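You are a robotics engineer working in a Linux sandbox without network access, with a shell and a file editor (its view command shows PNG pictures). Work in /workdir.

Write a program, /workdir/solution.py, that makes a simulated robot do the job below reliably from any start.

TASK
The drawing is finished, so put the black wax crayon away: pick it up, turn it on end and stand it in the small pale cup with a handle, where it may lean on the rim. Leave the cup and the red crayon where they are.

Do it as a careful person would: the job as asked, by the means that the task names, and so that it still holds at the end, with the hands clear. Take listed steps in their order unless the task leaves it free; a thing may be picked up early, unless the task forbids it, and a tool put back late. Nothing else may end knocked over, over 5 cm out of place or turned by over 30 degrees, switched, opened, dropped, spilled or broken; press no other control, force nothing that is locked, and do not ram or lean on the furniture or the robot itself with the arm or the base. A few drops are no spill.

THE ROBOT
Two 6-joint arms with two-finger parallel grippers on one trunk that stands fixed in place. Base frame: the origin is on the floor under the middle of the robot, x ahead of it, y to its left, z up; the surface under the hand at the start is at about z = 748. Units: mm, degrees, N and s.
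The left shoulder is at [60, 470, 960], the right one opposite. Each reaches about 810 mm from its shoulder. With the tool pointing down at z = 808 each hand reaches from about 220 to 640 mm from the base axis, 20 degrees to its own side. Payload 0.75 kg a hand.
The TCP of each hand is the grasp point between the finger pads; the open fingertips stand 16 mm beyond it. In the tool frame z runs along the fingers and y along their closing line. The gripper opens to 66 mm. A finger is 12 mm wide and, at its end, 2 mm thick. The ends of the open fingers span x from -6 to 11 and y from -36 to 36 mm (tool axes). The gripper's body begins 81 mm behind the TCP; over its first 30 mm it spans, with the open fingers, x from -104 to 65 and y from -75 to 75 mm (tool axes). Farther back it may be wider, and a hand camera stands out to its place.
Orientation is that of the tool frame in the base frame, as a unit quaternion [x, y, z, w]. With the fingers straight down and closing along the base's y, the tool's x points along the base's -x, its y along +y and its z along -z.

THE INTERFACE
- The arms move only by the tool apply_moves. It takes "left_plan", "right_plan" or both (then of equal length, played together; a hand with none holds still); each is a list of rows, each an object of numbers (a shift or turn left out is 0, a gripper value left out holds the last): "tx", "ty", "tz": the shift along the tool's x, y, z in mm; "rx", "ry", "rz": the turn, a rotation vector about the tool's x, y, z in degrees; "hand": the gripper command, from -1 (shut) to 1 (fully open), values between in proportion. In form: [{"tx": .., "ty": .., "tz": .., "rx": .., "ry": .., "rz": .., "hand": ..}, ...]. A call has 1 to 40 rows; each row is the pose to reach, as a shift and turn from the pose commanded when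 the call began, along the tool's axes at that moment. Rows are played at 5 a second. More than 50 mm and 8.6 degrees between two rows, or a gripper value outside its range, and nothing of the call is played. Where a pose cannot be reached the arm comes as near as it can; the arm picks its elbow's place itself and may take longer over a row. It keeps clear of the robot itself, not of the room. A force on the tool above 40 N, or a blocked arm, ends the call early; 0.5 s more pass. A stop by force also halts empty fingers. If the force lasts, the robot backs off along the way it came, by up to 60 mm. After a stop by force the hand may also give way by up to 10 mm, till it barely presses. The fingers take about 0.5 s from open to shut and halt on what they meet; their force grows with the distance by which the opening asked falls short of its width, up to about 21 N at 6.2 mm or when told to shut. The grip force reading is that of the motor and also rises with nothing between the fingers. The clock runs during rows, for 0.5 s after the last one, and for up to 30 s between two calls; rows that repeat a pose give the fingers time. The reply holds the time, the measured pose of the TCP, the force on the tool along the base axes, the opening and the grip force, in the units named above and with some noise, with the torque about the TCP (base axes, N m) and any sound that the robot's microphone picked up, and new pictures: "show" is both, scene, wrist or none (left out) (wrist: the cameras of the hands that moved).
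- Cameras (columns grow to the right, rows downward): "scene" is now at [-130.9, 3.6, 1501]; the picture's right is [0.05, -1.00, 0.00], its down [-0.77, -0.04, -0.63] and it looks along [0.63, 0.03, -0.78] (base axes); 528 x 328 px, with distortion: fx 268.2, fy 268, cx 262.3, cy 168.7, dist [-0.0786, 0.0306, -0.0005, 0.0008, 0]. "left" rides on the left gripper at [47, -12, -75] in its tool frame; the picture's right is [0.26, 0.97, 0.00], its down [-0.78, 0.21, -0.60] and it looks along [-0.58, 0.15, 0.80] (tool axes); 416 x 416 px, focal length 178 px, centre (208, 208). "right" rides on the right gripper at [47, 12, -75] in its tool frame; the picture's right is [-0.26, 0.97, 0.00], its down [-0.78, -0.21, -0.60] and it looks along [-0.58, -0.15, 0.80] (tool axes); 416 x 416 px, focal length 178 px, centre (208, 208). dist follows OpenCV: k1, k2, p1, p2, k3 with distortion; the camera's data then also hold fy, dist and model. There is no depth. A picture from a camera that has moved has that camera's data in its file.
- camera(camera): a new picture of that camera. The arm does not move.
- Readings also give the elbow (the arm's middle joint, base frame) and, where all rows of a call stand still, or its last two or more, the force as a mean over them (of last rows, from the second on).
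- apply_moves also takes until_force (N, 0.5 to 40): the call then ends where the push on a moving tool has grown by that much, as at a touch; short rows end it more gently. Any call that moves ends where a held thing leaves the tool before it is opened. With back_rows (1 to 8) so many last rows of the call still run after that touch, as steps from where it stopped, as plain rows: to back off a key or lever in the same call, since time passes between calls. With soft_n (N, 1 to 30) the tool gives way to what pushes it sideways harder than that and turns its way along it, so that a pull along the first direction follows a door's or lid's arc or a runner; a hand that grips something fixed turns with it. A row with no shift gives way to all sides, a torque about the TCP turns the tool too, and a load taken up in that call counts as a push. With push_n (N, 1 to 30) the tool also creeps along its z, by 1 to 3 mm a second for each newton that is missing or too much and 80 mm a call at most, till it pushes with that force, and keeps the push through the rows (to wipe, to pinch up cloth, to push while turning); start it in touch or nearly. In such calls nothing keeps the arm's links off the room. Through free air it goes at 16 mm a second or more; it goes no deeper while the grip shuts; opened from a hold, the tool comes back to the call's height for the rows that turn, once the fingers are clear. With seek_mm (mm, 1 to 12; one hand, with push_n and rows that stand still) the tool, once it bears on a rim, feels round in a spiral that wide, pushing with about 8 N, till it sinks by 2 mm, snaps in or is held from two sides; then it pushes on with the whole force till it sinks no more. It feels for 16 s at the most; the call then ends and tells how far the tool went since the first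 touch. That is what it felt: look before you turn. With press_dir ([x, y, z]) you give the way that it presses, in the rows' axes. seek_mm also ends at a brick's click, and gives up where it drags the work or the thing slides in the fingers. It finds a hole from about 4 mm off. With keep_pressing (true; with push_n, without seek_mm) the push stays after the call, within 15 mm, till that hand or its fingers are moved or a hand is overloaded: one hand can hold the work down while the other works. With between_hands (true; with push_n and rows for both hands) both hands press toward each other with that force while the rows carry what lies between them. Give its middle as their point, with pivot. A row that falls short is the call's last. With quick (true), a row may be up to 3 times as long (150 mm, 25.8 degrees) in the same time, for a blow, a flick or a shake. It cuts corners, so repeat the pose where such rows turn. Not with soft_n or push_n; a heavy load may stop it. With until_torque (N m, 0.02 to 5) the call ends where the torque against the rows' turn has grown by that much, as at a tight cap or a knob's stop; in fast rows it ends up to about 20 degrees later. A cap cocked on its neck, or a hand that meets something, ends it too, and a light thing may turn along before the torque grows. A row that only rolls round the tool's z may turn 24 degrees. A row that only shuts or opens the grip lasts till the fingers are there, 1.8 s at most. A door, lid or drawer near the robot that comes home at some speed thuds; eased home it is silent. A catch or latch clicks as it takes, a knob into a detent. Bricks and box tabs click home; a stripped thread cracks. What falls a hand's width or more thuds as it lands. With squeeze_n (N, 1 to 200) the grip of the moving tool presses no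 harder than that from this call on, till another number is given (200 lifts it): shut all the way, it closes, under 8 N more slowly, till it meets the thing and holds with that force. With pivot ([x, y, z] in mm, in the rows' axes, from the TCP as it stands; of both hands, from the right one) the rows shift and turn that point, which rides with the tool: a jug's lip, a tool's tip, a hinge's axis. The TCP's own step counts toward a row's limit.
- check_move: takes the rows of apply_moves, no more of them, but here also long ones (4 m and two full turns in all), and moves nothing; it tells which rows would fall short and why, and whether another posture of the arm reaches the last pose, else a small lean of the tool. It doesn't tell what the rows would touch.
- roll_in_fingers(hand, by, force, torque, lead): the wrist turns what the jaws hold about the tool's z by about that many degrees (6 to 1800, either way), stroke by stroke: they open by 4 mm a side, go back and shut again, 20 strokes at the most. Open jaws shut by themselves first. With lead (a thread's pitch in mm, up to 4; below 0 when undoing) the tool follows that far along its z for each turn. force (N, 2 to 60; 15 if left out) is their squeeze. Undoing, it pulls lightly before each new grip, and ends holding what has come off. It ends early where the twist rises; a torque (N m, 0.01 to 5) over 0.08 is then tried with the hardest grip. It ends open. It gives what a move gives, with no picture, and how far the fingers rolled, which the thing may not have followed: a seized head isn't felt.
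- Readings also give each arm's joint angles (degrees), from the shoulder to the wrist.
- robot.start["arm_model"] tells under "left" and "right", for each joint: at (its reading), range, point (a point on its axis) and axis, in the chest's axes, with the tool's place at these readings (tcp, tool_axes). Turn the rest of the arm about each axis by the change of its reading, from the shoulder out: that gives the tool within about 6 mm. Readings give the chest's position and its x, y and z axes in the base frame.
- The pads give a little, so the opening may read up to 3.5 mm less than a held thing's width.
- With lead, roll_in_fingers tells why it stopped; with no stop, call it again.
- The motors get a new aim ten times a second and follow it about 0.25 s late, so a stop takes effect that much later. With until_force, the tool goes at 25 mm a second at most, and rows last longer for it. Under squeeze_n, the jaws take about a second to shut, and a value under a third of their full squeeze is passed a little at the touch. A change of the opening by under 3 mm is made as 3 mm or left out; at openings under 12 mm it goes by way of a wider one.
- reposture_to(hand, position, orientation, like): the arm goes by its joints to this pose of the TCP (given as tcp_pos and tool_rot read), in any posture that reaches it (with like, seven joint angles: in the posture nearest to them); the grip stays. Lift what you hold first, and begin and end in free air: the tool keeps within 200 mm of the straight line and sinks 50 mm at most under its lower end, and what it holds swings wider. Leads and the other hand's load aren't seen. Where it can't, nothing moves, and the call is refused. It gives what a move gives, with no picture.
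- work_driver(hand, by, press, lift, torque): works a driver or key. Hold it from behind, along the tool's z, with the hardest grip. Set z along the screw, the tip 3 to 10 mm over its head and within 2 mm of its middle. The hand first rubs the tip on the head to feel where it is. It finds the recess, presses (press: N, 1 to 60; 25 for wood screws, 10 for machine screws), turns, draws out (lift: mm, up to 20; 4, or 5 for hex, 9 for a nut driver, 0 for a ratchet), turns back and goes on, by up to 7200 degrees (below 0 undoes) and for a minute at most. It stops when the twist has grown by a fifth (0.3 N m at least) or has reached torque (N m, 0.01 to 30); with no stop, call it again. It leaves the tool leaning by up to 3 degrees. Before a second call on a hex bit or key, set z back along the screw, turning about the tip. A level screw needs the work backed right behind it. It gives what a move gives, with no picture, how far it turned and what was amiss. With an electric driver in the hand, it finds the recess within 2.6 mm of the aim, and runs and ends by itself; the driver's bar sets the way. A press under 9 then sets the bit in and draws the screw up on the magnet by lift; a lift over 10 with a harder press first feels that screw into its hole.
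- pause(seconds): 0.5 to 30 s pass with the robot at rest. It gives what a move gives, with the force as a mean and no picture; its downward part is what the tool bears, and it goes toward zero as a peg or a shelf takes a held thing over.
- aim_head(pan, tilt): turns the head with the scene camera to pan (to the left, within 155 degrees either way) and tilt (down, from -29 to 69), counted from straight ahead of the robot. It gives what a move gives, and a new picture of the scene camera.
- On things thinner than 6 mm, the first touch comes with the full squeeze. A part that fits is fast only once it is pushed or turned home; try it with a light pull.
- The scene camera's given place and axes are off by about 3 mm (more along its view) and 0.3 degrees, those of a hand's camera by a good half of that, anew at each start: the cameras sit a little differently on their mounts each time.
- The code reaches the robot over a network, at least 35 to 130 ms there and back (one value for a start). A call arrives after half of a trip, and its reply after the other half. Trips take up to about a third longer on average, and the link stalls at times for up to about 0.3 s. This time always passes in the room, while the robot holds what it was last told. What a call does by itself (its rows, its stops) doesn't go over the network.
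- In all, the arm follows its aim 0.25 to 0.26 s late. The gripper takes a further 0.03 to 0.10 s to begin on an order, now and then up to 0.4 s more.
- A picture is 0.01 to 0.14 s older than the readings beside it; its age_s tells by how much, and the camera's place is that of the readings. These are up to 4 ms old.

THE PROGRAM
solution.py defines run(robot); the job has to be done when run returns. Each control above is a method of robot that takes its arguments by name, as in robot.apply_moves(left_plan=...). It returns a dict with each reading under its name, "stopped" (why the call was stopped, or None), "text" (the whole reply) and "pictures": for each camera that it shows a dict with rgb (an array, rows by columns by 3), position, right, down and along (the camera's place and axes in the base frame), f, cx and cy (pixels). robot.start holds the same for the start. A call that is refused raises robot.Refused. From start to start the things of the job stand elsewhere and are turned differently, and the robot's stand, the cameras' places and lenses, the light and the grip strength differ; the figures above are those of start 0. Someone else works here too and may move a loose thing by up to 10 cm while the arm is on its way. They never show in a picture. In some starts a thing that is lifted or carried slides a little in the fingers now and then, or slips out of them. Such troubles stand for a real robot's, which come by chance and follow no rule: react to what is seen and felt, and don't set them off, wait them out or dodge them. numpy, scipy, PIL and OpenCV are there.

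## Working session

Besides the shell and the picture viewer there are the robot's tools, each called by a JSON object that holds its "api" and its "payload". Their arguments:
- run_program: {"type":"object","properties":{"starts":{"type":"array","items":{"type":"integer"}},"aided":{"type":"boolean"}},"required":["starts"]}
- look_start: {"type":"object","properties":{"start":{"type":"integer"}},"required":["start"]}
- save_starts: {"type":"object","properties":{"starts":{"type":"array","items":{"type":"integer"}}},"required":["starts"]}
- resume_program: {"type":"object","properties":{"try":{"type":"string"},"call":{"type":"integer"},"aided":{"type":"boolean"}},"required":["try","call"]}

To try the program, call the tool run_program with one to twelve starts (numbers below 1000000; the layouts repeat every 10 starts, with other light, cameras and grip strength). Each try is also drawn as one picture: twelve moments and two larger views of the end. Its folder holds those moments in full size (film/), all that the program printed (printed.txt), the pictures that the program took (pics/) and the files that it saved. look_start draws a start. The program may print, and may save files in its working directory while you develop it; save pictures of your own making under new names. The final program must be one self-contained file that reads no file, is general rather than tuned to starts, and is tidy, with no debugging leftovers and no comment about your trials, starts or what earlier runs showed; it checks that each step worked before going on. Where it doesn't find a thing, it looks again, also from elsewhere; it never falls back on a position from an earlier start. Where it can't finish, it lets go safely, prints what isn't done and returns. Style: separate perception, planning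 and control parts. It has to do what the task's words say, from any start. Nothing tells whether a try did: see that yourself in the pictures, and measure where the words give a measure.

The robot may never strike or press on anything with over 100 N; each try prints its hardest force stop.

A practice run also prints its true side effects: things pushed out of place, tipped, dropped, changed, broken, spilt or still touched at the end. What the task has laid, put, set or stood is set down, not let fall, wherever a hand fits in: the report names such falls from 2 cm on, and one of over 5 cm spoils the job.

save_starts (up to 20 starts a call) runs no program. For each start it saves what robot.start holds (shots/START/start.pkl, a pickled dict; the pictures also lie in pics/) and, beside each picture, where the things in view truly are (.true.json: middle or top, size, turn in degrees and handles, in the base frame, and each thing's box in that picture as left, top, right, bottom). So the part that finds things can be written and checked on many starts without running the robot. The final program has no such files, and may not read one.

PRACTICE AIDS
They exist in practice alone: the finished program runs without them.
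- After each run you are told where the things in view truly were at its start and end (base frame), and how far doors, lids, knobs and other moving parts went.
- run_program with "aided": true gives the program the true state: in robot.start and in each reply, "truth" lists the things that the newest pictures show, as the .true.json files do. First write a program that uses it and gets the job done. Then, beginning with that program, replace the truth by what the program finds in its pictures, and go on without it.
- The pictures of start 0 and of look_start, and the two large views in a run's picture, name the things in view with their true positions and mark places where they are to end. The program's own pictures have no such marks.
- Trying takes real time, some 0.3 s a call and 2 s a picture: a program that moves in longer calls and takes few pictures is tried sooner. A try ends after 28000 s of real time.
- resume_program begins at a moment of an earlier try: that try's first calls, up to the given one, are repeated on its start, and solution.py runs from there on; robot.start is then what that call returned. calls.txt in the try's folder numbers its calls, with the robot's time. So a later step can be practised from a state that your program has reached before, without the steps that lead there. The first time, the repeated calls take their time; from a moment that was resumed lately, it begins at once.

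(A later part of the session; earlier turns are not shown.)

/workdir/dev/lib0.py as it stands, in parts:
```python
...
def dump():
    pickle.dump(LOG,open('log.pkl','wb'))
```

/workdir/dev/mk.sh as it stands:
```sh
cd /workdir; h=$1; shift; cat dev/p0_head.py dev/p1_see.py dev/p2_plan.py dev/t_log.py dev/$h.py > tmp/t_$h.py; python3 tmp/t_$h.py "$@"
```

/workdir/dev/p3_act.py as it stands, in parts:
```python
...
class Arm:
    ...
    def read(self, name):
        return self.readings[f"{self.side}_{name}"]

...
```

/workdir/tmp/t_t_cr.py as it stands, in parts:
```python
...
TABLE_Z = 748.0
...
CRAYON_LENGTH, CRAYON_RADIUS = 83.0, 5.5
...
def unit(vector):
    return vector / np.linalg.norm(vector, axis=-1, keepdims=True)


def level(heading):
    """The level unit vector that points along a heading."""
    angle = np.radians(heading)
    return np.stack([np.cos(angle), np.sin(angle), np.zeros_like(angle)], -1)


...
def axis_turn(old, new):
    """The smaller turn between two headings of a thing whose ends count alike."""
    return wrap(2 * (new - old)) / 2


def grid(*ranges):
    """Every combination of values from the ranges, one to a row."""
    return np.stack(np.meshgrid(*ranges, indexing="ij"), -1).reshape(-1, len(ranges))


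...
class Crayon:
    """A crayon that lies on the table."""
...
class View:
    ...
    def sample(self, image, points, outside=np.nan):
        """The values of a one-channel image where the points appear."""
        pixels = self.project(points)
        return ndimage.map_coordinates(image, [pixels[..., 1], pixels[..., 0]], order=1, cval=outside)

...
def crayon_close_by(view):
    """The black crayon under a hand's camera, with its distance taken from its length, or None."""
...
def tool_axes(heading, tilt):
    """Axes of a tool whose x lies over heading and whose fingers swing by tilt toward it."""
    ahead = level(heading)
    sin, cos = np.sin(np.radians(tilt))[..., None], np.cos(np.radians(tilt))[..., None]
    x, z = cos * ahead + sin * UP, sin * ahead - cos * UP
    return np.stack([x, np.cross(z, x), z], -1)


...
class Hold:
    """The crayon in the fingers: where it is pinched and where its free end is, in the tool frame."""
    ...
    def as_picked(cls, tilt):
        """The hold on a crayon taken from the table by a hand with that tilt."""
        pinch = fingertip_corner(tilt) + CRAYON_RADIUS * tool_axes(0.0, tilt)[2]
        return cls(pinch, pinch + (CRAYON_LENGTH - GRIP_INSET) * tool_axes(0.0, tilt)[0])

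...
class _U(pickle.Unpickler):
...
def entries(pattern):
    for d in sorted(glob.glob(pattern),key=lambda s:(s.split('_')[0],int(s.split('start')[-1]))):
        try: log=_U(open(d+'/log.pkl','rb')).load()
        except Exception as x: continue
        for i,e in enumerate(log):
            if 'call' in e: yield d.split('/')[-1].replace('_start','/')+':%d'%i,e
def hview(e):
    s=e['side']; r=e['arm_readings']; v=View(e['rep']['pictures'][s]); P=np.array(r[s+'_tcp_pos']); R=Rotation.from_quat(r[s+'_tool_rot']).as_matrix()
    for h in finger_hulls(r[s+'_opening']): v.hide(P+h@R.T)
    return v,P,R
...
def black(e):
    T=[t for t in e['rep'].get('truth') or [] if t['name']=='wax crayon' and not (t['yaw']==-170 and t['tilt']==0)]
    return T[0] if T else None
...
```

View /workdir/tmp/m.png

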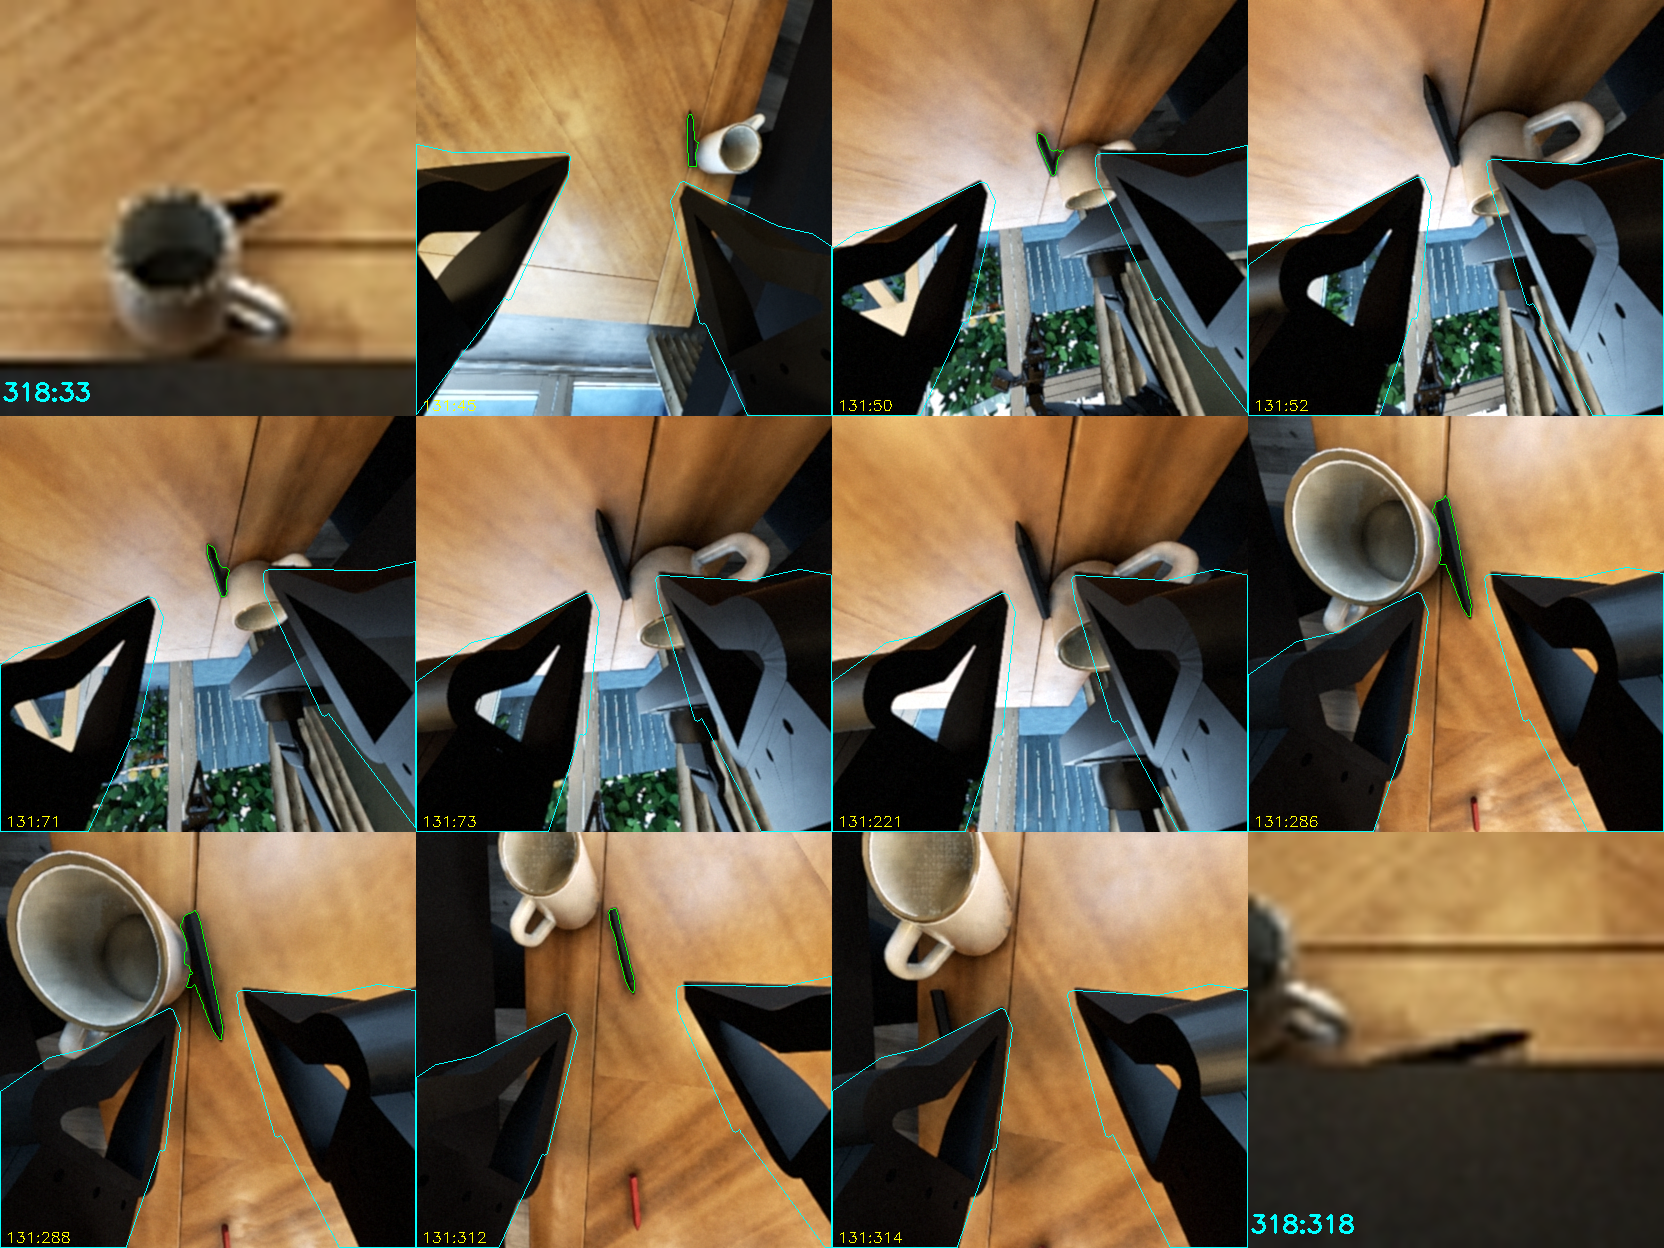

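```bash
cd /workdir; grep -n "come_down" runs/024_start125/trace.txt | grep camera | cut -c1-200 | head -14;  grep -n "come_down" runs/024_start120/trace.txt | grep camera | cut -c1-200 | head; sh dev/mk.sh t_cr 024_start123:14,24,29,31,49,51 024_start120:8,10,12
```

```text
8:8 camera look<come_down<fetch left None cr [269.1 124.  753.5] 124 ([270.0, 131.0, 753.0], 34.0, 0) ([376.0, 91.0, 755.0], 24.0, None)
10:10 camera look<come_down<fetch left None cr [264.2 127.4 752.1] -55 ([270.0, 131.0, 753.0], 34.0, 0) ([376.0, 91.0, 755.0], 24.0, None)
12:12 camera look<come_down<fetch left None cr [265.7 128.4 753.9] -54 ([270.0, 131.0, 753.0], 34.0, 0) ([376.0, 91.0, 755.0], 24.0, None)
35:35 camera look<come_down<fetch right None cr [415.7  26.5 753.5] -128 ([422.0, 33.0, 754.0], -38.0, 31)
37:37 camera look<come_down<fetch right None cr [426.4  22.8 733.9] -126 ([422.0, 33.0, 754.0], -38.0, 31) ([376.0, 91.0, 755.0], 24.0, None)
39:39 camera look<come_down<fetch right None cr [423.8  23.5 740.4] -126 ([422.0, 33.0, 754.0], -38.0, 31) ([376.0, 91.0, 755.0], 24.0, None)
53:53 camera look<come_down<fetch right None cr [415.7  26.5 753.5] -128 ([422.0, 33.0, 754.0], -38.0, 31)
55:55 camera look<come_down<fetch right None cr [426.3  22.9 733.4] -126 ([422.0, 33.0, 754.0], -38.0, 31) ([376.0, 91.0, 755.0], 24.0, None)
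57:57 camera look<come_down<fetch right None cr [423.5  23.6 739.6] -126 ([422.0, 33.0, 754.0], -38.0, 31) ([376.0, 91.0, 755.0], 24.0, None)
71:71 camera look<come_down<fetch right None cr [415.7  26.5 753.5] -128 ([422.0, 33.0, 754.0], -38.0, 31)
73:73 camera look<come_down<fetch right None cr [423.4  21.5 738.1] -126 ([422.0, 33.0, 754.0], -38.0, 31) ([376.0, 91.0, 755.0], 24.0, None)
75:75 camera look<come_down<fetch right None cr [422.2  23.2 741.2] -126 ([422.0, 33.0, 754.0], -38.0, 31) ([376.0, 91.0, 755.0], 24.0, None)
88:88 camera look<come_down<fetch right None cr [415.7  26.5 753.5] -128 ([422.0, 33.0, 754.0], -38.0, 31) ([376.0, 91.0, 755.0], 24.0, None)
90:90 camera look<come_down<fetch right None cr [421.3  24.5 732.4] -126 ([422.0, 33.0, 754.0], -38.0, 31) ([376.0, 91.0, 755.0], 24.0, None)
8:8 camera look<come_down<fetch right None cr [298.2 -22.3 753.5] 167 ([301.0, -27.0, 753.0], 77.0, 0) ([415.0, 116.0, 755.0], 92.0, None)
10:10 camera look<come_down<fetch right None cr [302.8 -32.  732.5] -15 ([301.0, -27.0, 753.0], 77.0, 0) ([415.0, 116.0, 755.0], 92.0, None)
12:12 camera look<come_down<fetch right None cr [301.6 -29.5 743.7] -15 ([301.0, -27.0, 753.0], 77.0, 0) ([415.0, 116.0, 755.0], 92.0, None)
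24:24 camera look<come_down<fetch right None cr [298.1 -22.3 753.5] 167 ([301.0, -27.0, 753.0], 77.0, 0) ([415.0, 116.0, 755.0], 92.0, None)
26:26 camera look<come_down<fetch right None cr [300.9 -32.2 727.5] -15 ([301.0, -27.0, 753.0], 77.0, 0) ([415.0, 116.0, 755.0], 92.0, None)
28:28 camera look<come_down<fetch right None cr [300.9 -29.4 742.6] -15 ([301.0, -27.0, 753.0], 77.0, 0) ([415.0, 116.0, 755.0], 92.0, None)
43:43 camera look<come_down<fetch right None cr [292.8 -39.5 753.5] 166 ([295.0, -44.0, 754.0], -105.0, 100) ([415.0, 116.0, 755.0], 92.0, None)
46:46 camera look<come_down<fetch right None cr [300.6 -49.  733.3] -17 ([295.0, -44.0, 754.0], -105.0, 100) ([415.0, 116.0, 755.0], 92.0, None)
48:48 camera look<come_down<fetch right None cr [297.  -45.2 744.7] -17 ([295.0, -44.0, 754.0], -105.0, 100) ([415.0, 116.0, 755.0], 92.0, None)
024_start123 24 aim [400. 120. 930. 270.  30.] close (array([214.1, -80.7, 751.8]), 166) plane [(array([215.4, -79.4, 753.5]), 80)] true [219.0, -94.0, 754.0]
024_start123 29 aim [277.8 -94.6 853.  166.3  28. ] close (array([214.2, -91.9, 775.3]), -9) plane [(array([206. , -92.9, 753.5]), 92)] true [219.0, -94.0, 754.0]
024_start123 31 aim [239.6 -93.6 830.6 171.   28. ] close (array([ 522.7, -279.9,  689.7]), -84) plane [(array([ 446. , -225.8,  753.5]), 59)] true [219.0, -94.0, 754.0]
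024_start123 49 aim [267.9 -91.4 856.4 166.6  22. ] close (array([211.7, -94.2, 771.4]), -9) plane [(array([207.1, -95.8, 753.5]), 90)] true [219.0, -94.0, 754.0]
024_start123 51 aim [236.7 -95.7 828.6 170.9  22. ] close None plane [] true [219.0, -94.0, 754.0]
024_start120 8 aim [350.  -34.1 856.4 167.2  22. ] close (array([302.8, -32. , 732.5]), -15) plane [(array([306.5, -30.6, 753.5]), 73)] true [301.0, -27.0, 753.0]
024_start120 10 aim [324.8 -40.6 786.1 164.8  22. ] close (array([301.6, -29.5, 743.7]), -15) plane [(array([302.5, -28.9, 753.5]), 76)] true [301.0, -27.0, 753.0]
024_start120 12 aim [324.8 -40.4 774.9 164.9  22. ] close (array([301.5, -28.8, 743.3]), -15) plane [(array([302.6, -28.2, 753.5]), 75)] true [301.0, -27.0, 753.0]
```

View /workdir/tmp/m.png

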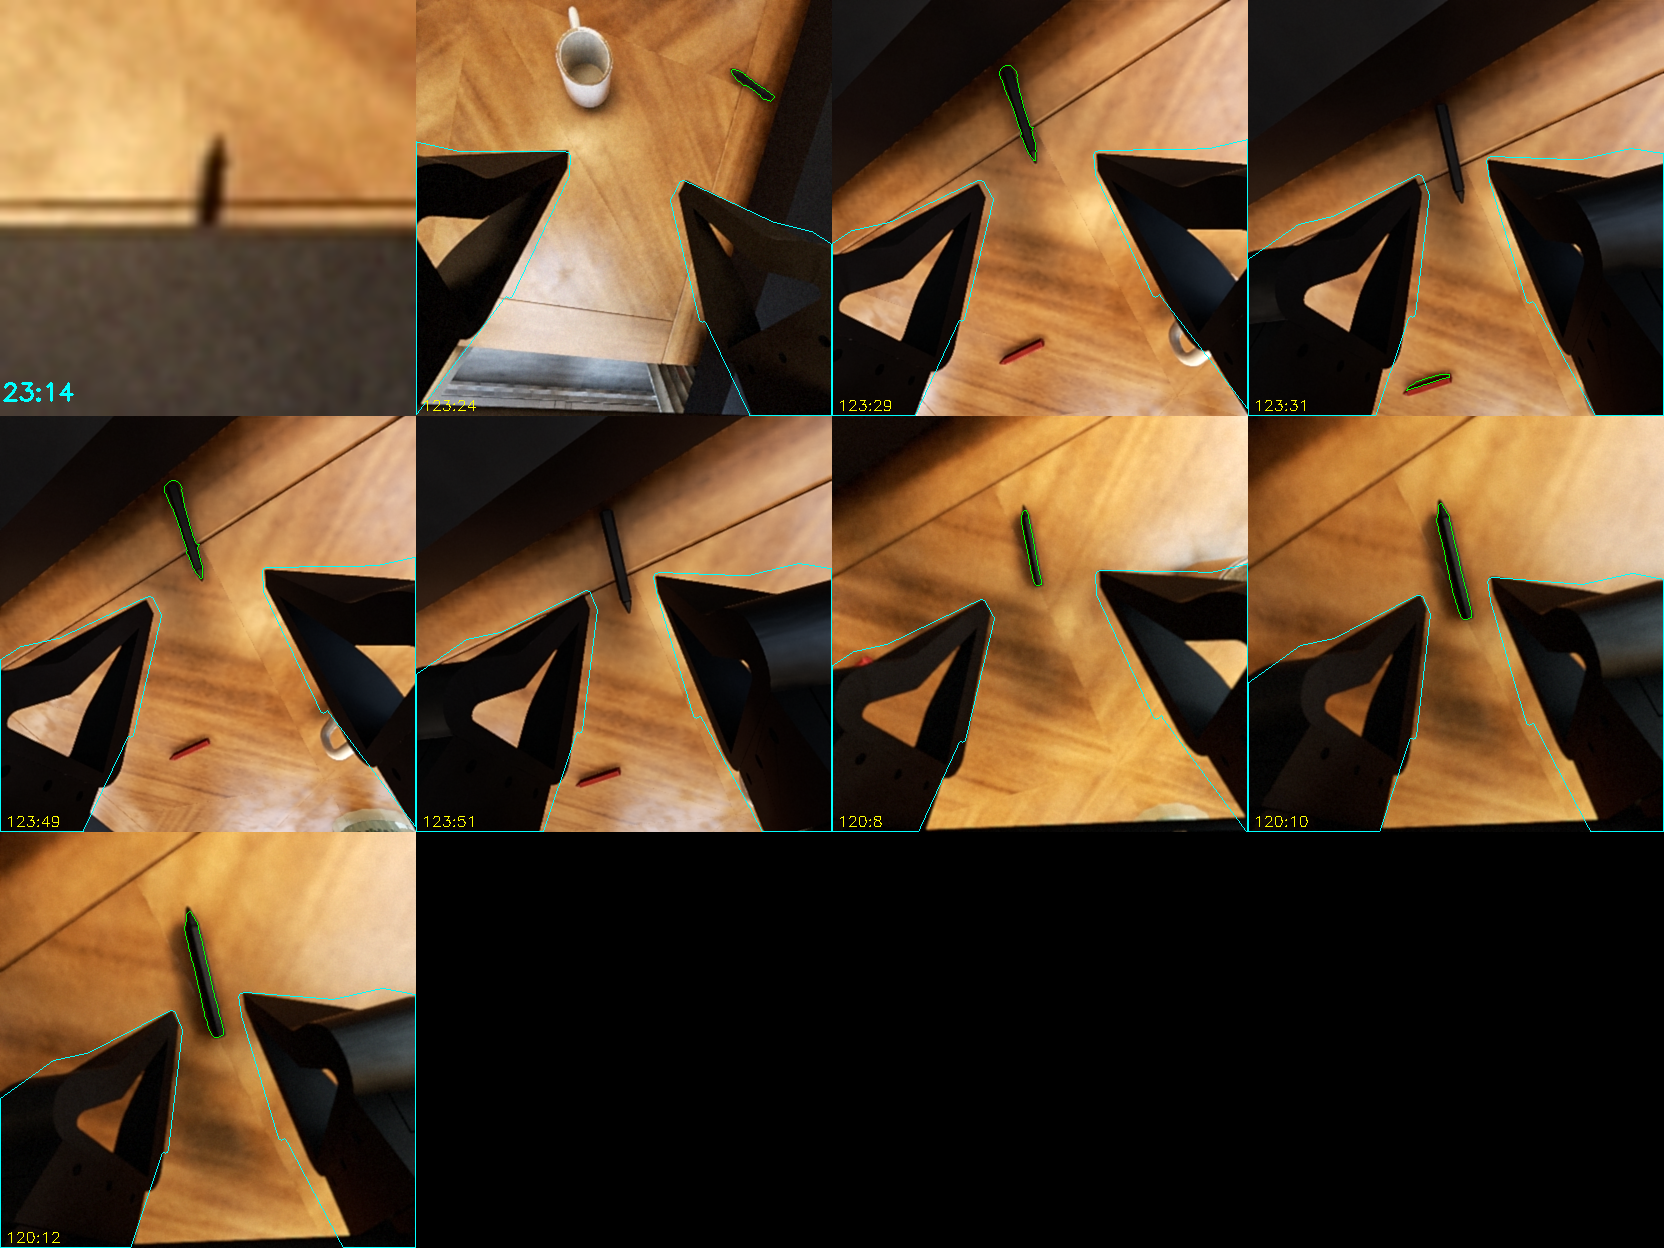

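```bash
cd /workdir; cat > dev/t_z.py <<'E'
ims=[]
for spec in sys.argv[1:]:
    run,idx=spec.split(':'); E={int(n.split(':')[1]):e for n,e in entries('runs/'+run)}
    for i in map(int,idx.split(',')):
        e=E[i]; t=black(e); print(t)
        v,P,R=hview(e); im=(np.sqrt(v.rgb[:,:,::-1])*255).astype(np.uint8)
        ims.append(cv2.resize(im[60:220,160:260],None,fx=4,fy=4,interpolation=cv2.INTER_CUBIC))
cv2.imwrite('tmp/m.png',np.concatenate(ims,1))
E
sh dev/mk.sh t_z 024_start120:12 024_start123:31 024_start125:12,39
```

```text
{'name': 'wax crayon', 'centre': [301.0, -27.0, 753.0], 'size': [11.0, 83.0, 11.0], 'yaw': 77.0, 'tilt': 0, 'foot_top_z': [748.0, 759.0]}
{'name': 'wax crayon', 'centre': [219.0, -94.0, 754.0], 'size': [11.0, 83.0, 11.0], 'yaw': 78.0, 'tilt': 138, 'foot_top_z': [746.0, 761.0]}
{'name': 'wax crayon', 'centre': [270.0, 131.0, 753.0], 'size': [11.0, 83.0, 11.0], 'yaw': 34.0, 'tilt': 0, 'foot_top_z': [748.0, 759.0]}
{'name': 'wax crayon', 'centre': [422.0, 33.0, 754.0], 'size': [11.0, 83.0, 11.0], 'yaw': -38.0, 'tilt': 31, 'foot_top_z': [746.0, 761.0]}
```

View /workdir/tmp/m.png

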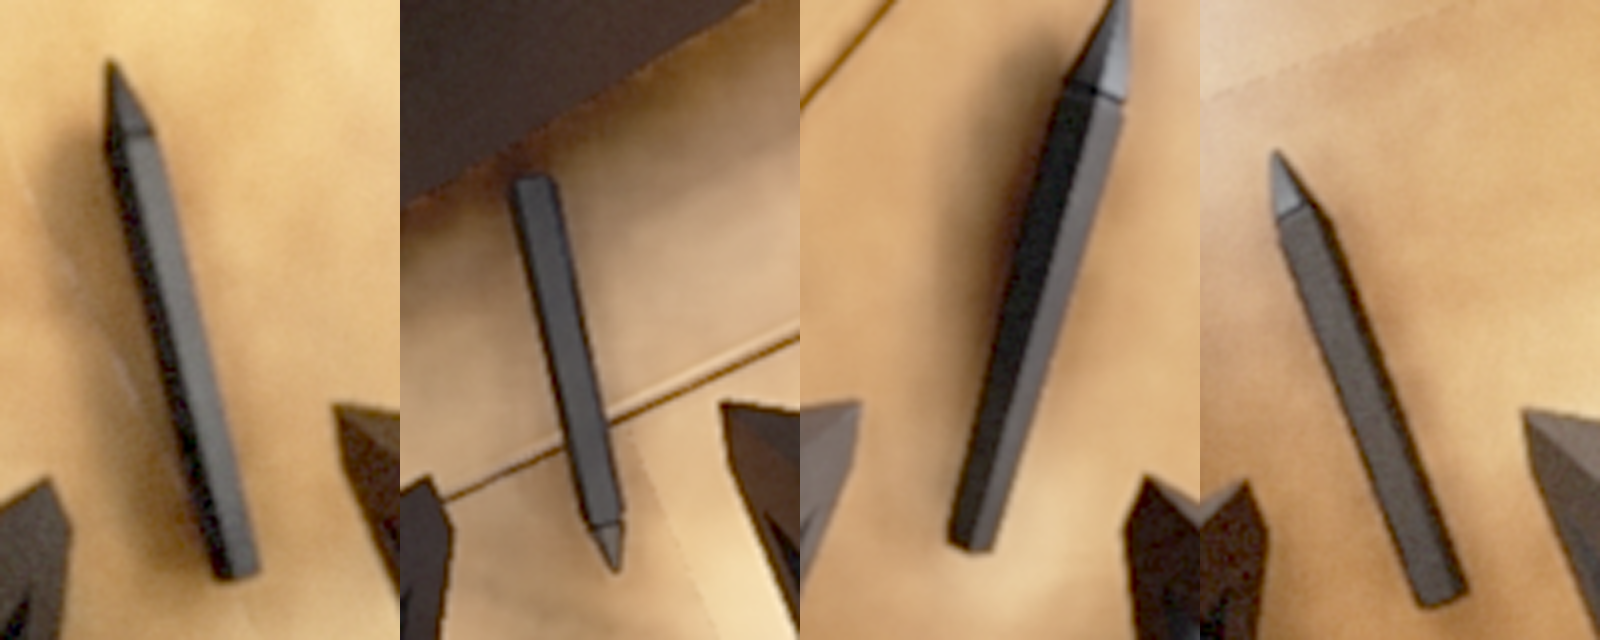

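```bash
cd /workdir; cp dev/p1_see.py dev/p1_see_v024.py; cp dev/p2_plan.py dev/p2_plan_v024.py; cp dev/p3_act.py dev/p3_act_v024.py
cat > dev/t_collect.py <<'E'
# gather every close look with the guess that the program had, and the height at which the hand then met the table
import re,os
out=[]
for d in sorted(glob.glob('runs/0[12]*')):
    try: log=_U(open(d+'/log.pkl','rb')).load()
    except Exception: continue
    lines={int(l.split()[0]):l for l in open(d+'/trace.txt') if l[0].isdigit()}
    for i,e in enumerate(log):
        if e.get('call')=='camera' and 'come_down' in e['tag']:
            m=re.search(r"cr \[\s*(\S+)\s+(\S+)\s+(\S+)\s*\] (-?\d+)",lines[i])
            if not m: continue
            g=[float(x) for x in m.groups()]
            k=0; j=i-1
            while 'come_down' in log[j]['tag']:
                k+=log[j]['call']=='camera'; j-=1
            j=i; touch=None
            while j+1<len(log) and 'come_down' in log[j+1]['tag']: j+=1
            if 'touch_down' in log[j]['tag']:
                s=e['side']; touch=(np.array(log[j]['rep'][s+'_tcp_pos']),log[j]['aim'],log[j+1]['tag'] if j+1<len(log) else '')
            e=dict(e); e['rep']=dict(e['rep'])
            out.append(dict(name=d.split('/')[-1].replace('_start','/')+':%d'%i,e=e,guess=g,k=k,touch=touch))
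pickle.dump(out,open('tmp/close.pkl','wb')); print(len(out))
E
sh dev/mk.sh t_collect; ls -la tmp/close.pkl
```

```text
577
-rw-r--r-- 1 agent agent 301816181 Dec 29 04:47 tmp/close.pkl
```

```bash
cd /workdir; cat > dev/new_track.py <<'E'

CRAYON_OUTLINE = np.array(      # along, across; and the outward normal
    [(ahead, side * 5.0, 0.0, side) for side in (-1, 1) for ahead in np.linspace(-39.0, 28.0, 12)]
    + [(30.5 + 11.0 * share, side * 5.0 * (1.0 - 0.9 * share), 0.38, 0.92 * side)
       for side in (-1, 1) for share in (0.2, 0.4, 0.6, 0.8)]
    + [(-41.5, across, -1.0, 0.0) for across in (-2.5, -1.0, 1.0, 2.5)])


def crayon_support(view, image, centres, headings, gap):
    """How clearly the image turns darker across each point of the outline of each crayon, from -1 to 1."""
    along = level(headings)[:, None]
    sight = unit(centres[:, None] + CRAYON_OUTLINE[:, :1] * along - view.position)
    across = unit(np.cross(along, sight))
    points = centres[:, None] + CRAYON_OUTLINE[:, :1] * along + CRAYON_OUTLINE[:, 1:2] * across
    upward = np.cross(along, across)
    face = np.sqrt(np.maximum(25.0 - CRAYON_OUTLINE[:, 1:2] ** 2, 0.0)) * (CRAYON_OUTLINE[:, 3:] == 0)
    points += face * upward * -np.sign((upward * np.cross(sight, across)).sum(-1, keepdims=True) * (along * np.cross(sight, across)).sum(-1, keepdims=True))
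    normals = CRAYON_OUTLINE[:, 2:3] * along + CRAYON_OUTLINE[:, 3:] * across
    inside, outside = (view.sample(image, points + way * gap * normals) for way in (-1, 1))
    return np.nan_to_num(np.tanh((outside - inside) / PAR['sat']))


PAR = dict(sat=1.0, blue=0.6, eps=0.03, prior=0.01, gap=1.2, blur=0.7)


def track_crayon(view, guess, reach, turn):
    """The black crayon within reach and turn of a guess, seen from close by, or None."""
    tint = cv2.GaussianBlur(view.rgb[..., 0] - PAR['blue'] * view.rgb[..., 2], (0, 0), PAR['blur'])
    image = np.where(view.hidden, np.nan, np.log(np.maximum(tint, 0.0) + PAR['eps']))
    pixel = np.linalg.norm(guess.centre - view.position) / view.focal[0]
    frame = np.array([level(guess.heading), level(guess.heading + 90.0), unit(guess.centre - view.position)])

    def support(values, gap):
        return crayon_support(view, image, guess.centre + values[:, :3] @ frame, guess.heading + values[:, 3], gap)

    def misfit(values, gap):
        z = (guess.centre + values[:3] @ frame)[2]
        return PAR['prior'] * ((z - TABLE_Z - CRAYON_RADIUS) / 10.0) ** 2 - support(values[None], gap).mean()

    fits = []
    for tip in (0.0, 180.0):
        places = grid(np.arange(-reach, reach + 1.0, 6.0), np.arange(-reach, reach + 1.0, 2.5), [0.0],
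                      tip + np.arange(-turn, turn + 1.0, 3.0))
        values = places[np.argmax(support(places, 3.5).mean(1))]
        for gap, size in ((3.0, 3.0), (PAR['gap'] * pixel, 1.5)):
            simplex = values + np.r_[np.zeros((1, 4)), size * np.diag([1.0, 0.5, 2.0, 0.7])]
            fit = optimize.minimize(misfit, values, (gap,), "Nelder-Mead",
                                    options=dict(initial_simplex=simplex, xatol=0.1, fatol=1e-3))
            values = fit.x
        fits.append(fit)
    values = min(fits, key=lambda fit: fit.fun).x
    PAR['last'] = support(values[None], 2.5)[0]; PAR['fun'] = sorted(f.fun for f in fits)
    return Crayon(guess.centre + values[:3] @ frame, guess.heading + values[3])
E
cat > dev/t_track.py <<'E'
exec(open('dev/new_track.py').read())
for a in sys.argv[1:]:
    if '=' in a: k,x=a.split('='); PAR[k]=float(x)
D=pickle.load(open('tmp/close.pkl','rb')); res=[]; t0=time.time(); prev=None
for d in D:
    e=d['e']; v,P,R=hview(e); t=black(e)
    g=Crayon(np.array(d['guess'][:3]),d['guess'][3])
    if d['k']>0 and prev is not None: g=prev
    reach,turn=((45,15),(22,6),(12,6))[min(d['k'],2)]
    c=track_crayon(v,g,reach,turn); b=crayon_close_by(v); s=PAR['last']
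    prev=c if s.mean()>0.4 else None
    res.append(dict(name=d['name'],k=d['k'],c=(c.centre,c.heading),b=b and (b.centre,b.heading),s=s,fun=PAR['fun'],t=t,touch=d['touch'],g=(g.centre,g.heading),P=P))
print(time.time()-t0); pickle.dump(res,open('tmp/track.pkl','wb'))
E
sh dev/mk.sh t_track
cat > dev/t_track2.py <<'E'
res=pickle.load(open('tmp/track.pkl','rb'))
good=[];badl=[]
for i,r in enumerate(res):
    t=r['t']; ok=t is not None and np.linalg.norm(r['c'][0][:2]-t['centre'][:2])<22 and abs(axis_turn(r['c'][1],t['yaw']+90))<12
    s=r['s']; f=np.array([s.mean(),s[:12].mean(),s[12:24].mean(),s[24:32].mean(),s[32:].mean()])
    (good if ok else badl).append((f[0],i,r['name'],r['k'],f*100,r['b'] is not None,r['c'][0],t and t['centre']))
print(len(good),len(badl))
for x in sorted(good,key=lambda x:x[0])[:22]: print('good',*x[1:])
for x in sorted(badl,key=lambda x:-x[0])[:30]: print('bad',*x[1:])
for k in range(3):
    E=[]
    for r in res:
        if r['k']==k and r['touch'] is not None and r['b'] is not None and r['s'].mean()>0.4 and 'grip' in r['touch'][2]+'grip':
            P,aim,_=r['touch']; z=P[2]+(tool_axes(0.,aim[4])@Hold.as_picked(aim[4]).pinch)[2]
            E.append((r['c'][0][2]-z,r['b'][0][2]-z,753.5-z))
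    E=np.array(E); print(k,len(E),'mean',E.mean(0),'sd',E.std(0),'min',E.min(0),'max',E.max(0))
E
sh dev/mk.sh t_track2
```

```text
254.4022297859192
540 37
good 131 011/29:10 1 [10.1 13.5 14.8  2.9 -0.1] False [325.1 -44.7 754.7] [320.0, -64.0, 754.0]
good 380 021/52:8 0 [59.3 70.4 70.4 55.7  0.2] False [421.1  82.  758.1] [415.0, 100.0, 754.0]
good 558 024/131:50 0 [77.4 72.3 86.1 79.3 62.1] True [284.7  38.  748.9] [290.0, 34.0, 754.0]
good 18 010/15:69 0 [78.3 82.7 91.3 44.7 93.7] False [335.  173.3 742.7] [337.0, 185.0, 754.0]
good 15 010/15:17 0 [78.5 81.9 92.7 44.  94.2] False [337.4 175.3 749. ] [337.0, 185.0, 754.0]
good 19 010/15:109 0 [78.5 82.  92.6 43.8 94.7] False [338.4 175.8 751. ] [337.0, 185.0, 754.0]
good 17 010/15:63 0 [78.5 81.8 92.9 44.  94.6] False [338.  175.6 750.9] [337.0, 185.0, 754.0]
good 16 010/15:23 0 [78.6 81.9 93.1 44.3 94.2] False [337.7 175.3 748.9] [337.0, 185.0, 754.0]
good 457 023/118:10 1 [78.6 82.  93.  91.4  0. ] False [375.5  46.2 746.4] [375.0, 50.0, 753.0]
good 560 024/131:71 0 [79.1 75.4 89.2 74.  70.1] True [285.5  33.9 747.1] [290.0, 34.0, 754.0]
good 301 020/104:8 0 [79.1 84.2 77.2 69.4 89.4] True [ 324.  -236.4  748.9] [330.0, -246.0, 753.0]
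good 559 024/131:52 1 [79.9 71.2 89.9 77.6 80.7] False [289.5  31.4 751. ] [290.0, 34.0, 754.0]
good 55 010/20:108 0 [80.7 66.6 85.8 90.2 88.8] True [300.9 -30.6 740.1] [301.0, -27.0, 753.0]
good 30 010/17:17 0 [81.  89.5 72.8 75.4 91.4] False [ 416.8 -263.2  745.2] [413.0, -267.0, 754.0]
good 561 024/131:73 1 [81.1 71.8 91.2 77.  87.1] False [289.9  30.2 750.7] [290.0, 34.0, 754.0]
good 303 020/104:17 0 [81.4 82.5 82.6 75.7 85.6] True [ 371.7 -214.   747.7] [378.0, -223.0, 754.0]
good 61 010/20:198 0 [81.5 73.  85.2 84.8 89.2] True [300.7 -30.1 743.9] [301.0, -27.0, 753.0]
good 304 020/104:19 1 [81.6 82.  82.8 75.4 89.1] True [ 373.  -216.6  750.4] [378.0, -223.0, 754.0]
good 505 024/123:387 1 [81.6 88.1 90.1 83.6 32.6] False [214.5 -94.9 763.1] [219.0, -94.0, 754.0]
good 562 024/131:219 0 [82.  77.2 90.  78.8 79. ] True [287.4  32.2 744.4] [290.0, 34.0, 754.0]
good 305 020/104:21 2 [82.1 82.7 84.2 74.2 90.1] True [ 373.8 -217.   751.5] [378.0, -223.0, 754.0]
good 58 010/20:155 1 [82.2 67.9 85.7 93.8 91.5] True [298.1 -28.3 743.3] [301.0, -27.0, 753.0]
bad 186 013/43:10 1 [91.5 83.3 96.1 94.4 96.7] True [299.4 -82.1 754. ] [274.0, -60.0, 754.0]
bad 501 024/123:304 0 [82.  92.5 88.8 65.5 63.5] False [199.  -76.9 759.6] [219.0, -94.0, 754.0]
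bad 494 024/123:93 0 [79.5 88.7 93.  85.1  0.1] False [202.8 -76.  755.9] [219.0, -94.0, 754.0]
bad 317 020/107:58 0 [31.6 -2.5 71.2 35.9  6.1] False [ 311.2 -532.7  761.2] [282.0, 127.0, 795.0]
bad 454 023/117:107 0 [26.9 36.8  5.5 27.5 60.4] False [ 371.  -537.5  754.8] [283.0, 128.0, 795.0]
bad 455 023/117:115 0 [24.4  7.4 38.1 24.7 34.1] False [ 412.4 -535.7  750.5] [283.0, 128.0, 795.0]
bad 159 012/36:10 1 [20.1 13.3 17.7 43.5  1. ] False [253.6 -61.8 751.8] [295.0, -102.0, 754.0]
bad 120 011/26:10 1 [20.   3.1  3.1 80.4  0.7] False [295.  -34.7 754.6] [340.0, -21.0, 754.0]
bad 142 012/32:10 1 [17.2 -0.3 21.  46.2 -0.1] False [482.7  74.8 753.3] [493.0, 117.0, 754.0]
bad 338 021/43:10 1 [15.7 -3.6 16.4  3.7 94.9] False [ 317.4 -124.7  751.3] [288.0, -148.0, 754.0]
bad 38 010/19:10 1 [ 9.6 33.8 -2.3 -6.1  4. ] False [279.4 -38.4 755.3] [247.0, -40.0, 754.0]
bad 322 020/109:10 1 [ 8.8 29.3 -0.4 -4.   0.6] False [277.7 -39.8 754.4] [358.0, -58.0, 754.0]
bad 361 021/47:10 1 [ 8.7  8.7 -7.  35.7  1.9] False [ 365.1 -190.5  753. ] [358.0, -151.0, 754.0]
bad 568 024/131:314 1 [ 6.8  5.8 -3.  23.5  6. ] False [287.6   0.5 754.5] [220.0, -57.0, 754.0]
bad 310 020/106:10 1 [ 6.2  5.1 -0.5  2.4 37.3] True [242.7 -47.3 751.4] [246.0, -110.0, 754.0]
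bad 175 012/40:10 1 [ 6.1  4.2  1.   7.7 24.3] False [301.1 -54.5 747.8] [336.0, -108.0, 754.0]
bad 24 010/16:10 1 [ 6.1  4.5  1.5  0.8 35.3] True [241.9 -42.1 754.4] [328.0, -7.0, 754.0]
bad 99 011/16:10 1 [ 5.1  3.4  0.9  0.  33.3] True [241.4 -45.6 751.5] [270.0, 16.0, 754.0]
bad 66 010/21:11 1 [ 4.8  3.4  5.2  8.7 -0.3] True [ 395.7 -106.8  756. ] [316.0, -176.0, 754.0]
bad 164 012/37:10 1 [4.  5.7 4.3 2.9 0. ] False [ 364.4 -187.   756.1] [454.0, -262.0, 754.0]
bad 210 013/47:12 2 [3.6 5.3 4.1 0.  4.5] False [ 367.7 -181.7  753.8] [388.0, -110.0, 754.0]
bad 279 017/64:10 1 [ 3.4  2.8  3.9  0.  10.3] False [ 335.2 -216.2  751.8] [387.0, -260.0, 754.0]
bad 356 021/46:12 2 [3.4 2.3 4.7 1.2 7.1] True [276.  -48.3 751.3] [309.0, -4.0, 754.0]
bad 256 017/53:10 1 [ 3.4 -2.2  4.5  9.   5.3] True [309.4 -75.8 751.6] [346.0, -27.0, 754.0]
bad 1 010/13:10 1 [ 3.3  2.6  5.9  1.9 -0. ] False [280.2 -79.5 753.1] [273.0, -154.0, 754.0]
bad 187 013/43:12 2 [ 3.2  6.7  2.   1.5 -0.1] False [292.  -63.9 749.6] [237.0, -28.0, 754.0]
bad 430 023/114:10 1 [ 3.2 -1.1  6.1  4.1  5.8] False [ 327.8 -248.2  755. ] [348.0, -185.0, 754.0]
bad 198 013/44:49 1 [3.1 2.5 0.6 8.9 1.2] False [312.1 -20.7 751. ] [357.0, -98.0, 754.0]
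bad 86 011/13:12 2 [2.7 1.6 1.2 6.  4.1] True [301.2 -71.8 752.3] [228.0, -122.0, 754.0]
bad 29 010/17:10 1 [2.5 7.2 0.2 0.1 0. ] True [ 365.  -190.5  754.1] [413.0, -267.0, 754.0]
0 142 mean [-6.  -4.4 -0.3] sd [3.4 6.1 3.4] min [-17.1 -22.  -11.9] max [ 4.  12.2  7.1]
1 142 mean [-4.5 -2.5 -0.3] sd [2.5 3.  3.4] min [-11.1 -12.6 -11.9] max [1.  7.3 7.1]
2 142 mean [-3.7 -2.1 -0.3] sd [2.5 2.9 3.4] min [-10.7 -12.  -11.9] max [1.9 7.3 7.1]
```

```bash
cd /workdir; cat > dev/new_track.py <<'E'
PAR = dict(sat=1.0, blue=0.6, eps=0.03, prior=0.01, gap=1.2, blur=0.7, r=5.0, cone=11.0, tip=0.5, bulge=4.0, half=41.5)

def crayon_outline():
    r, cone, tip, half = PAR['r'], PAR['cone'], PAR['tip'], PAR['half']
    return np.array(      # along, across; and the outward normal
    [(ahead, side * r, 0.0, side) for side in (-1, 1) for ahead in np.linspace(-39.0, 27.0, 12)]
    + [(half - cone * share, side * (tip + (r - tip) * share), 0.38, 0.92 * side)
       for side in (-1, 1) for share in (0.2, 0.4, 0.6, 0.8)]
    + [(-half, across, -1.0, 0.0) for across in (-2.4, -0.8, 0.8, 2.4)])


def crayon_support(view, image, centres, headings, gap):
    """How clearly the image turns darker across each point of the outline of each crayon, from -1 to 1."""
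    ahead, aside, out_ahead, out_aside = PAR['outline'].T[..., None]
    along = level(headings)[:, None]
    on_axis = centres[:, None] + ahead * along
    sight = on_axis - view.position
    across = np.cross(along, sight)
    slant = np.abs((sight * along).sum(-1, keepdims=True)) / np.linalg.norm(across, axis=-1, keepdims=True)
    points = on_axis + aside * unit(across) - (out_aside == 0) * PAR['bulge'] * slant * along
    normals = out_ahead * along + out_aside * unit(across)
    inside, outside = (view.sample(image, points + way * gap * normals) for way in (-1, 1))
    return np.nan_to_num(np.tanh((outside - inside) / PAR['sat']))


def track_crayon(view, guess, reach, turn):
    """The black crayon within reach and turn of a guess, seen from close by, or None."""
    PAR['outline'] = crayon_outline()
    tint = cv2.GaussianBlur(view.rgb[..., 0] - PAR['blue'] * view.rgb[..., 2], (0, 0), PAR['blur'])
    image = np.where(view.hidden, np.nan, np.log(np.maximum(tint, 0.0) + PAR['eps']))
    pixel = np.linalg.norm(guess.centre - view.position) / view.focal[0]
    frame = np.array([level(guess.heading), level(guess.heading + 90.0), unit(guess.centre - view.position)])

    def support(values, gap):
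        return crayon_support(view, image, guess.centre + values[:, :3] @ frame, guess.heading + values[:, 3], gap)

    def misfit(values, gap):
        z = (guess.centre + values[:3] @ frame)[2]
        return PAR['prior'] * ((z - TABLE_Z - CRAYON_RADIUS) / 10.0) ** 2 - support(values[None], gap).mean()

    fits = []
    for tip in (0.0, 180.0):
        places = grid(np.arange(-reach, reach + 1.0, 6.0), np.arange(-reach, reach + 1.0, 2.5), [0.0],
                      tip + np.arange(-turn, turn + 1.0, 3.0))
        values = places[np.argmax(support(places, 3.5).mean(1))]
        for gap, size in ((3.0, 3.0), (PAR['gap'] * pixel, 1.5)):
            simplex = values + np.r_[np.zeros((1, 4)), size * np.diag([1.0, 0.5, 2.0, 0.7])]
            fit = optimize.minimize(misfit, values, (gap,), "Nelder-Mead",
                                    options=dict(initial_simplex=simplex, xatol=0.1, fatol=1e-3))
            values = fit.x
        fits.append(fit)
    values = min(fits, key=lambda fit: fit.fun).x
    PAR['last'] = support(values[None], 2.5)[0]; PAR['fun'] = sorted(f.fun for f in fits)
    return Crayon(guess.centre + values[:3] @ frame, guess.heading + values[3])
E
cat > dev/t_tune.py <<'E'
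exec(open('dev/new_track.py').read())
D=pickle.load(open('tmp/close.pkl','rb')); res=pickle.load(open('tmp/track.pkl','rb'))
S=[(hview(d['e'])[0],Crayon(*r['c']),r) for d,r in zip(D,res) if r['k']==1 and r['touch'] is not None and r['s'].mean()>0.6][::3]
del D
base=dict(PAR)
for ch in eval(sys.argv[1]):
    PAR.update(base); PAR.update(ch); E=[]
    for v,g,r in S:
        c=track_crayon(v,g,0,0); P,aim,_=r['touch']; z=P[2]+(tool_axes(0.,aim[4])@Hold.as_picked(aim[4]).pinch)[2]
        E.append((c.centre[2]-z,-PAR['fun'][0]*100,(PAR['fun'][1]-PAR['fun'][0])*100))
    E=np.array(E); print(ch,len(E),E.mean(0).round(2),E.std(0).round(2),E.min(0),E.max(0),flush=True)
E
sh dev/mk.sh t_tune "[{},dict(r=4.6),dict(r=4.3),dict(r=5.3),dict(cone=9),dict(cone=13),dict(tip=1.),dict(bulge=2),dict(bulge=5.5),dict(half=40.5),dict(prior=0),dict(prior=.04),dict(sat=2),dict(eps=.1),dict(eps=.3,sat=.5)]"
```

```text
{} 48 [-3.9 77.9 13.4] [2.4 6.2 2.3] [-9.5 57.2  8.2] [ 0.9 88.5 17.9]
{'r': 4.6} 48 [-1.9 78.9 13.6] [2.4 5.7 2.2] [-7.7 59.2  7.5] [ 2.7 88.  17.3]
{'r': 4.3} 48 [-0.7 77.9 13.4] [2.5 5.9 2.1] [-6.3 59.5  6.9] [ 3.8 86.4 16. ]
{'r': 5.3} 48 [-5.4 75.4 12.9] [2.3 6.9 2.6] [-10.6  54.7   7.6] [-1.6 87.8 17.6]
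{'cone': 9} 48 [-5.2 77.4 12.4] [2.4 6.2 2.2] [-10.6  57.1   6.7] [-0.2 88.  16.4]
{'cone': 13} 48 [-2.8 78.1 14.3] [2.3 6.2 2.6] [-7.9 57.4  9.2] [ 1.4 88.8 22.5]
{'tip': 1.0} 48 [-4.8 77.9 12.7] [2.4 6.2 2.2] [-10.4  57.3   7.7] [-0.6 88.6 17. ]
{'bulge': 2} 48 [-3.2 77.9 13.7] [2.5 6.2 2.3] [-9.1 57.5  8.5] [ 1.2 88.6 18.3]
{'bulge': 5.5} 48 [-4.5 77.8 13.3] [2.4 6.2 2.3] [-9.6 57.   7.9] [ 0.8 88.4 17.8]
{'half': 40.5} 48 [-1.4 77.9 13.6] [2.4 6.2 2.7] [-6.4 57.3  8.6] [ 2.9 88.6 21.8]
{'prior': 0} 48 [-4.3 78.3 13.3] [2.8 6.1 2.5] [-10.6  57.3   8.2] [ 1.2 88.5 18. ]
{'prior': 0.04} 48 [-3.1 77.  13.4] [1.9 6.6 2.6] [-7.  57.   7.6] [ 0.4 88.4 20.7]
{'sat': 2} 48 [-4.  48.9 10.3] [2.4 6.1 2.1] [-9.4 31.7  5.2] [ 0.9 60.8 15.1]
{'eps': 0.1} 48 [-2.7 64.7 12.9] [2.4 6.7 2.3] [-7.8 44.1  7.4] [ 1.8 77.7 17.7]
{'eps': 0.3, 'sat': 0.5} 48 [-1.4 71.4 13.7] [2.4 7.7 2.4] [-6.9 49.5  7. ] [ 3.3 84.6 17.7]
```

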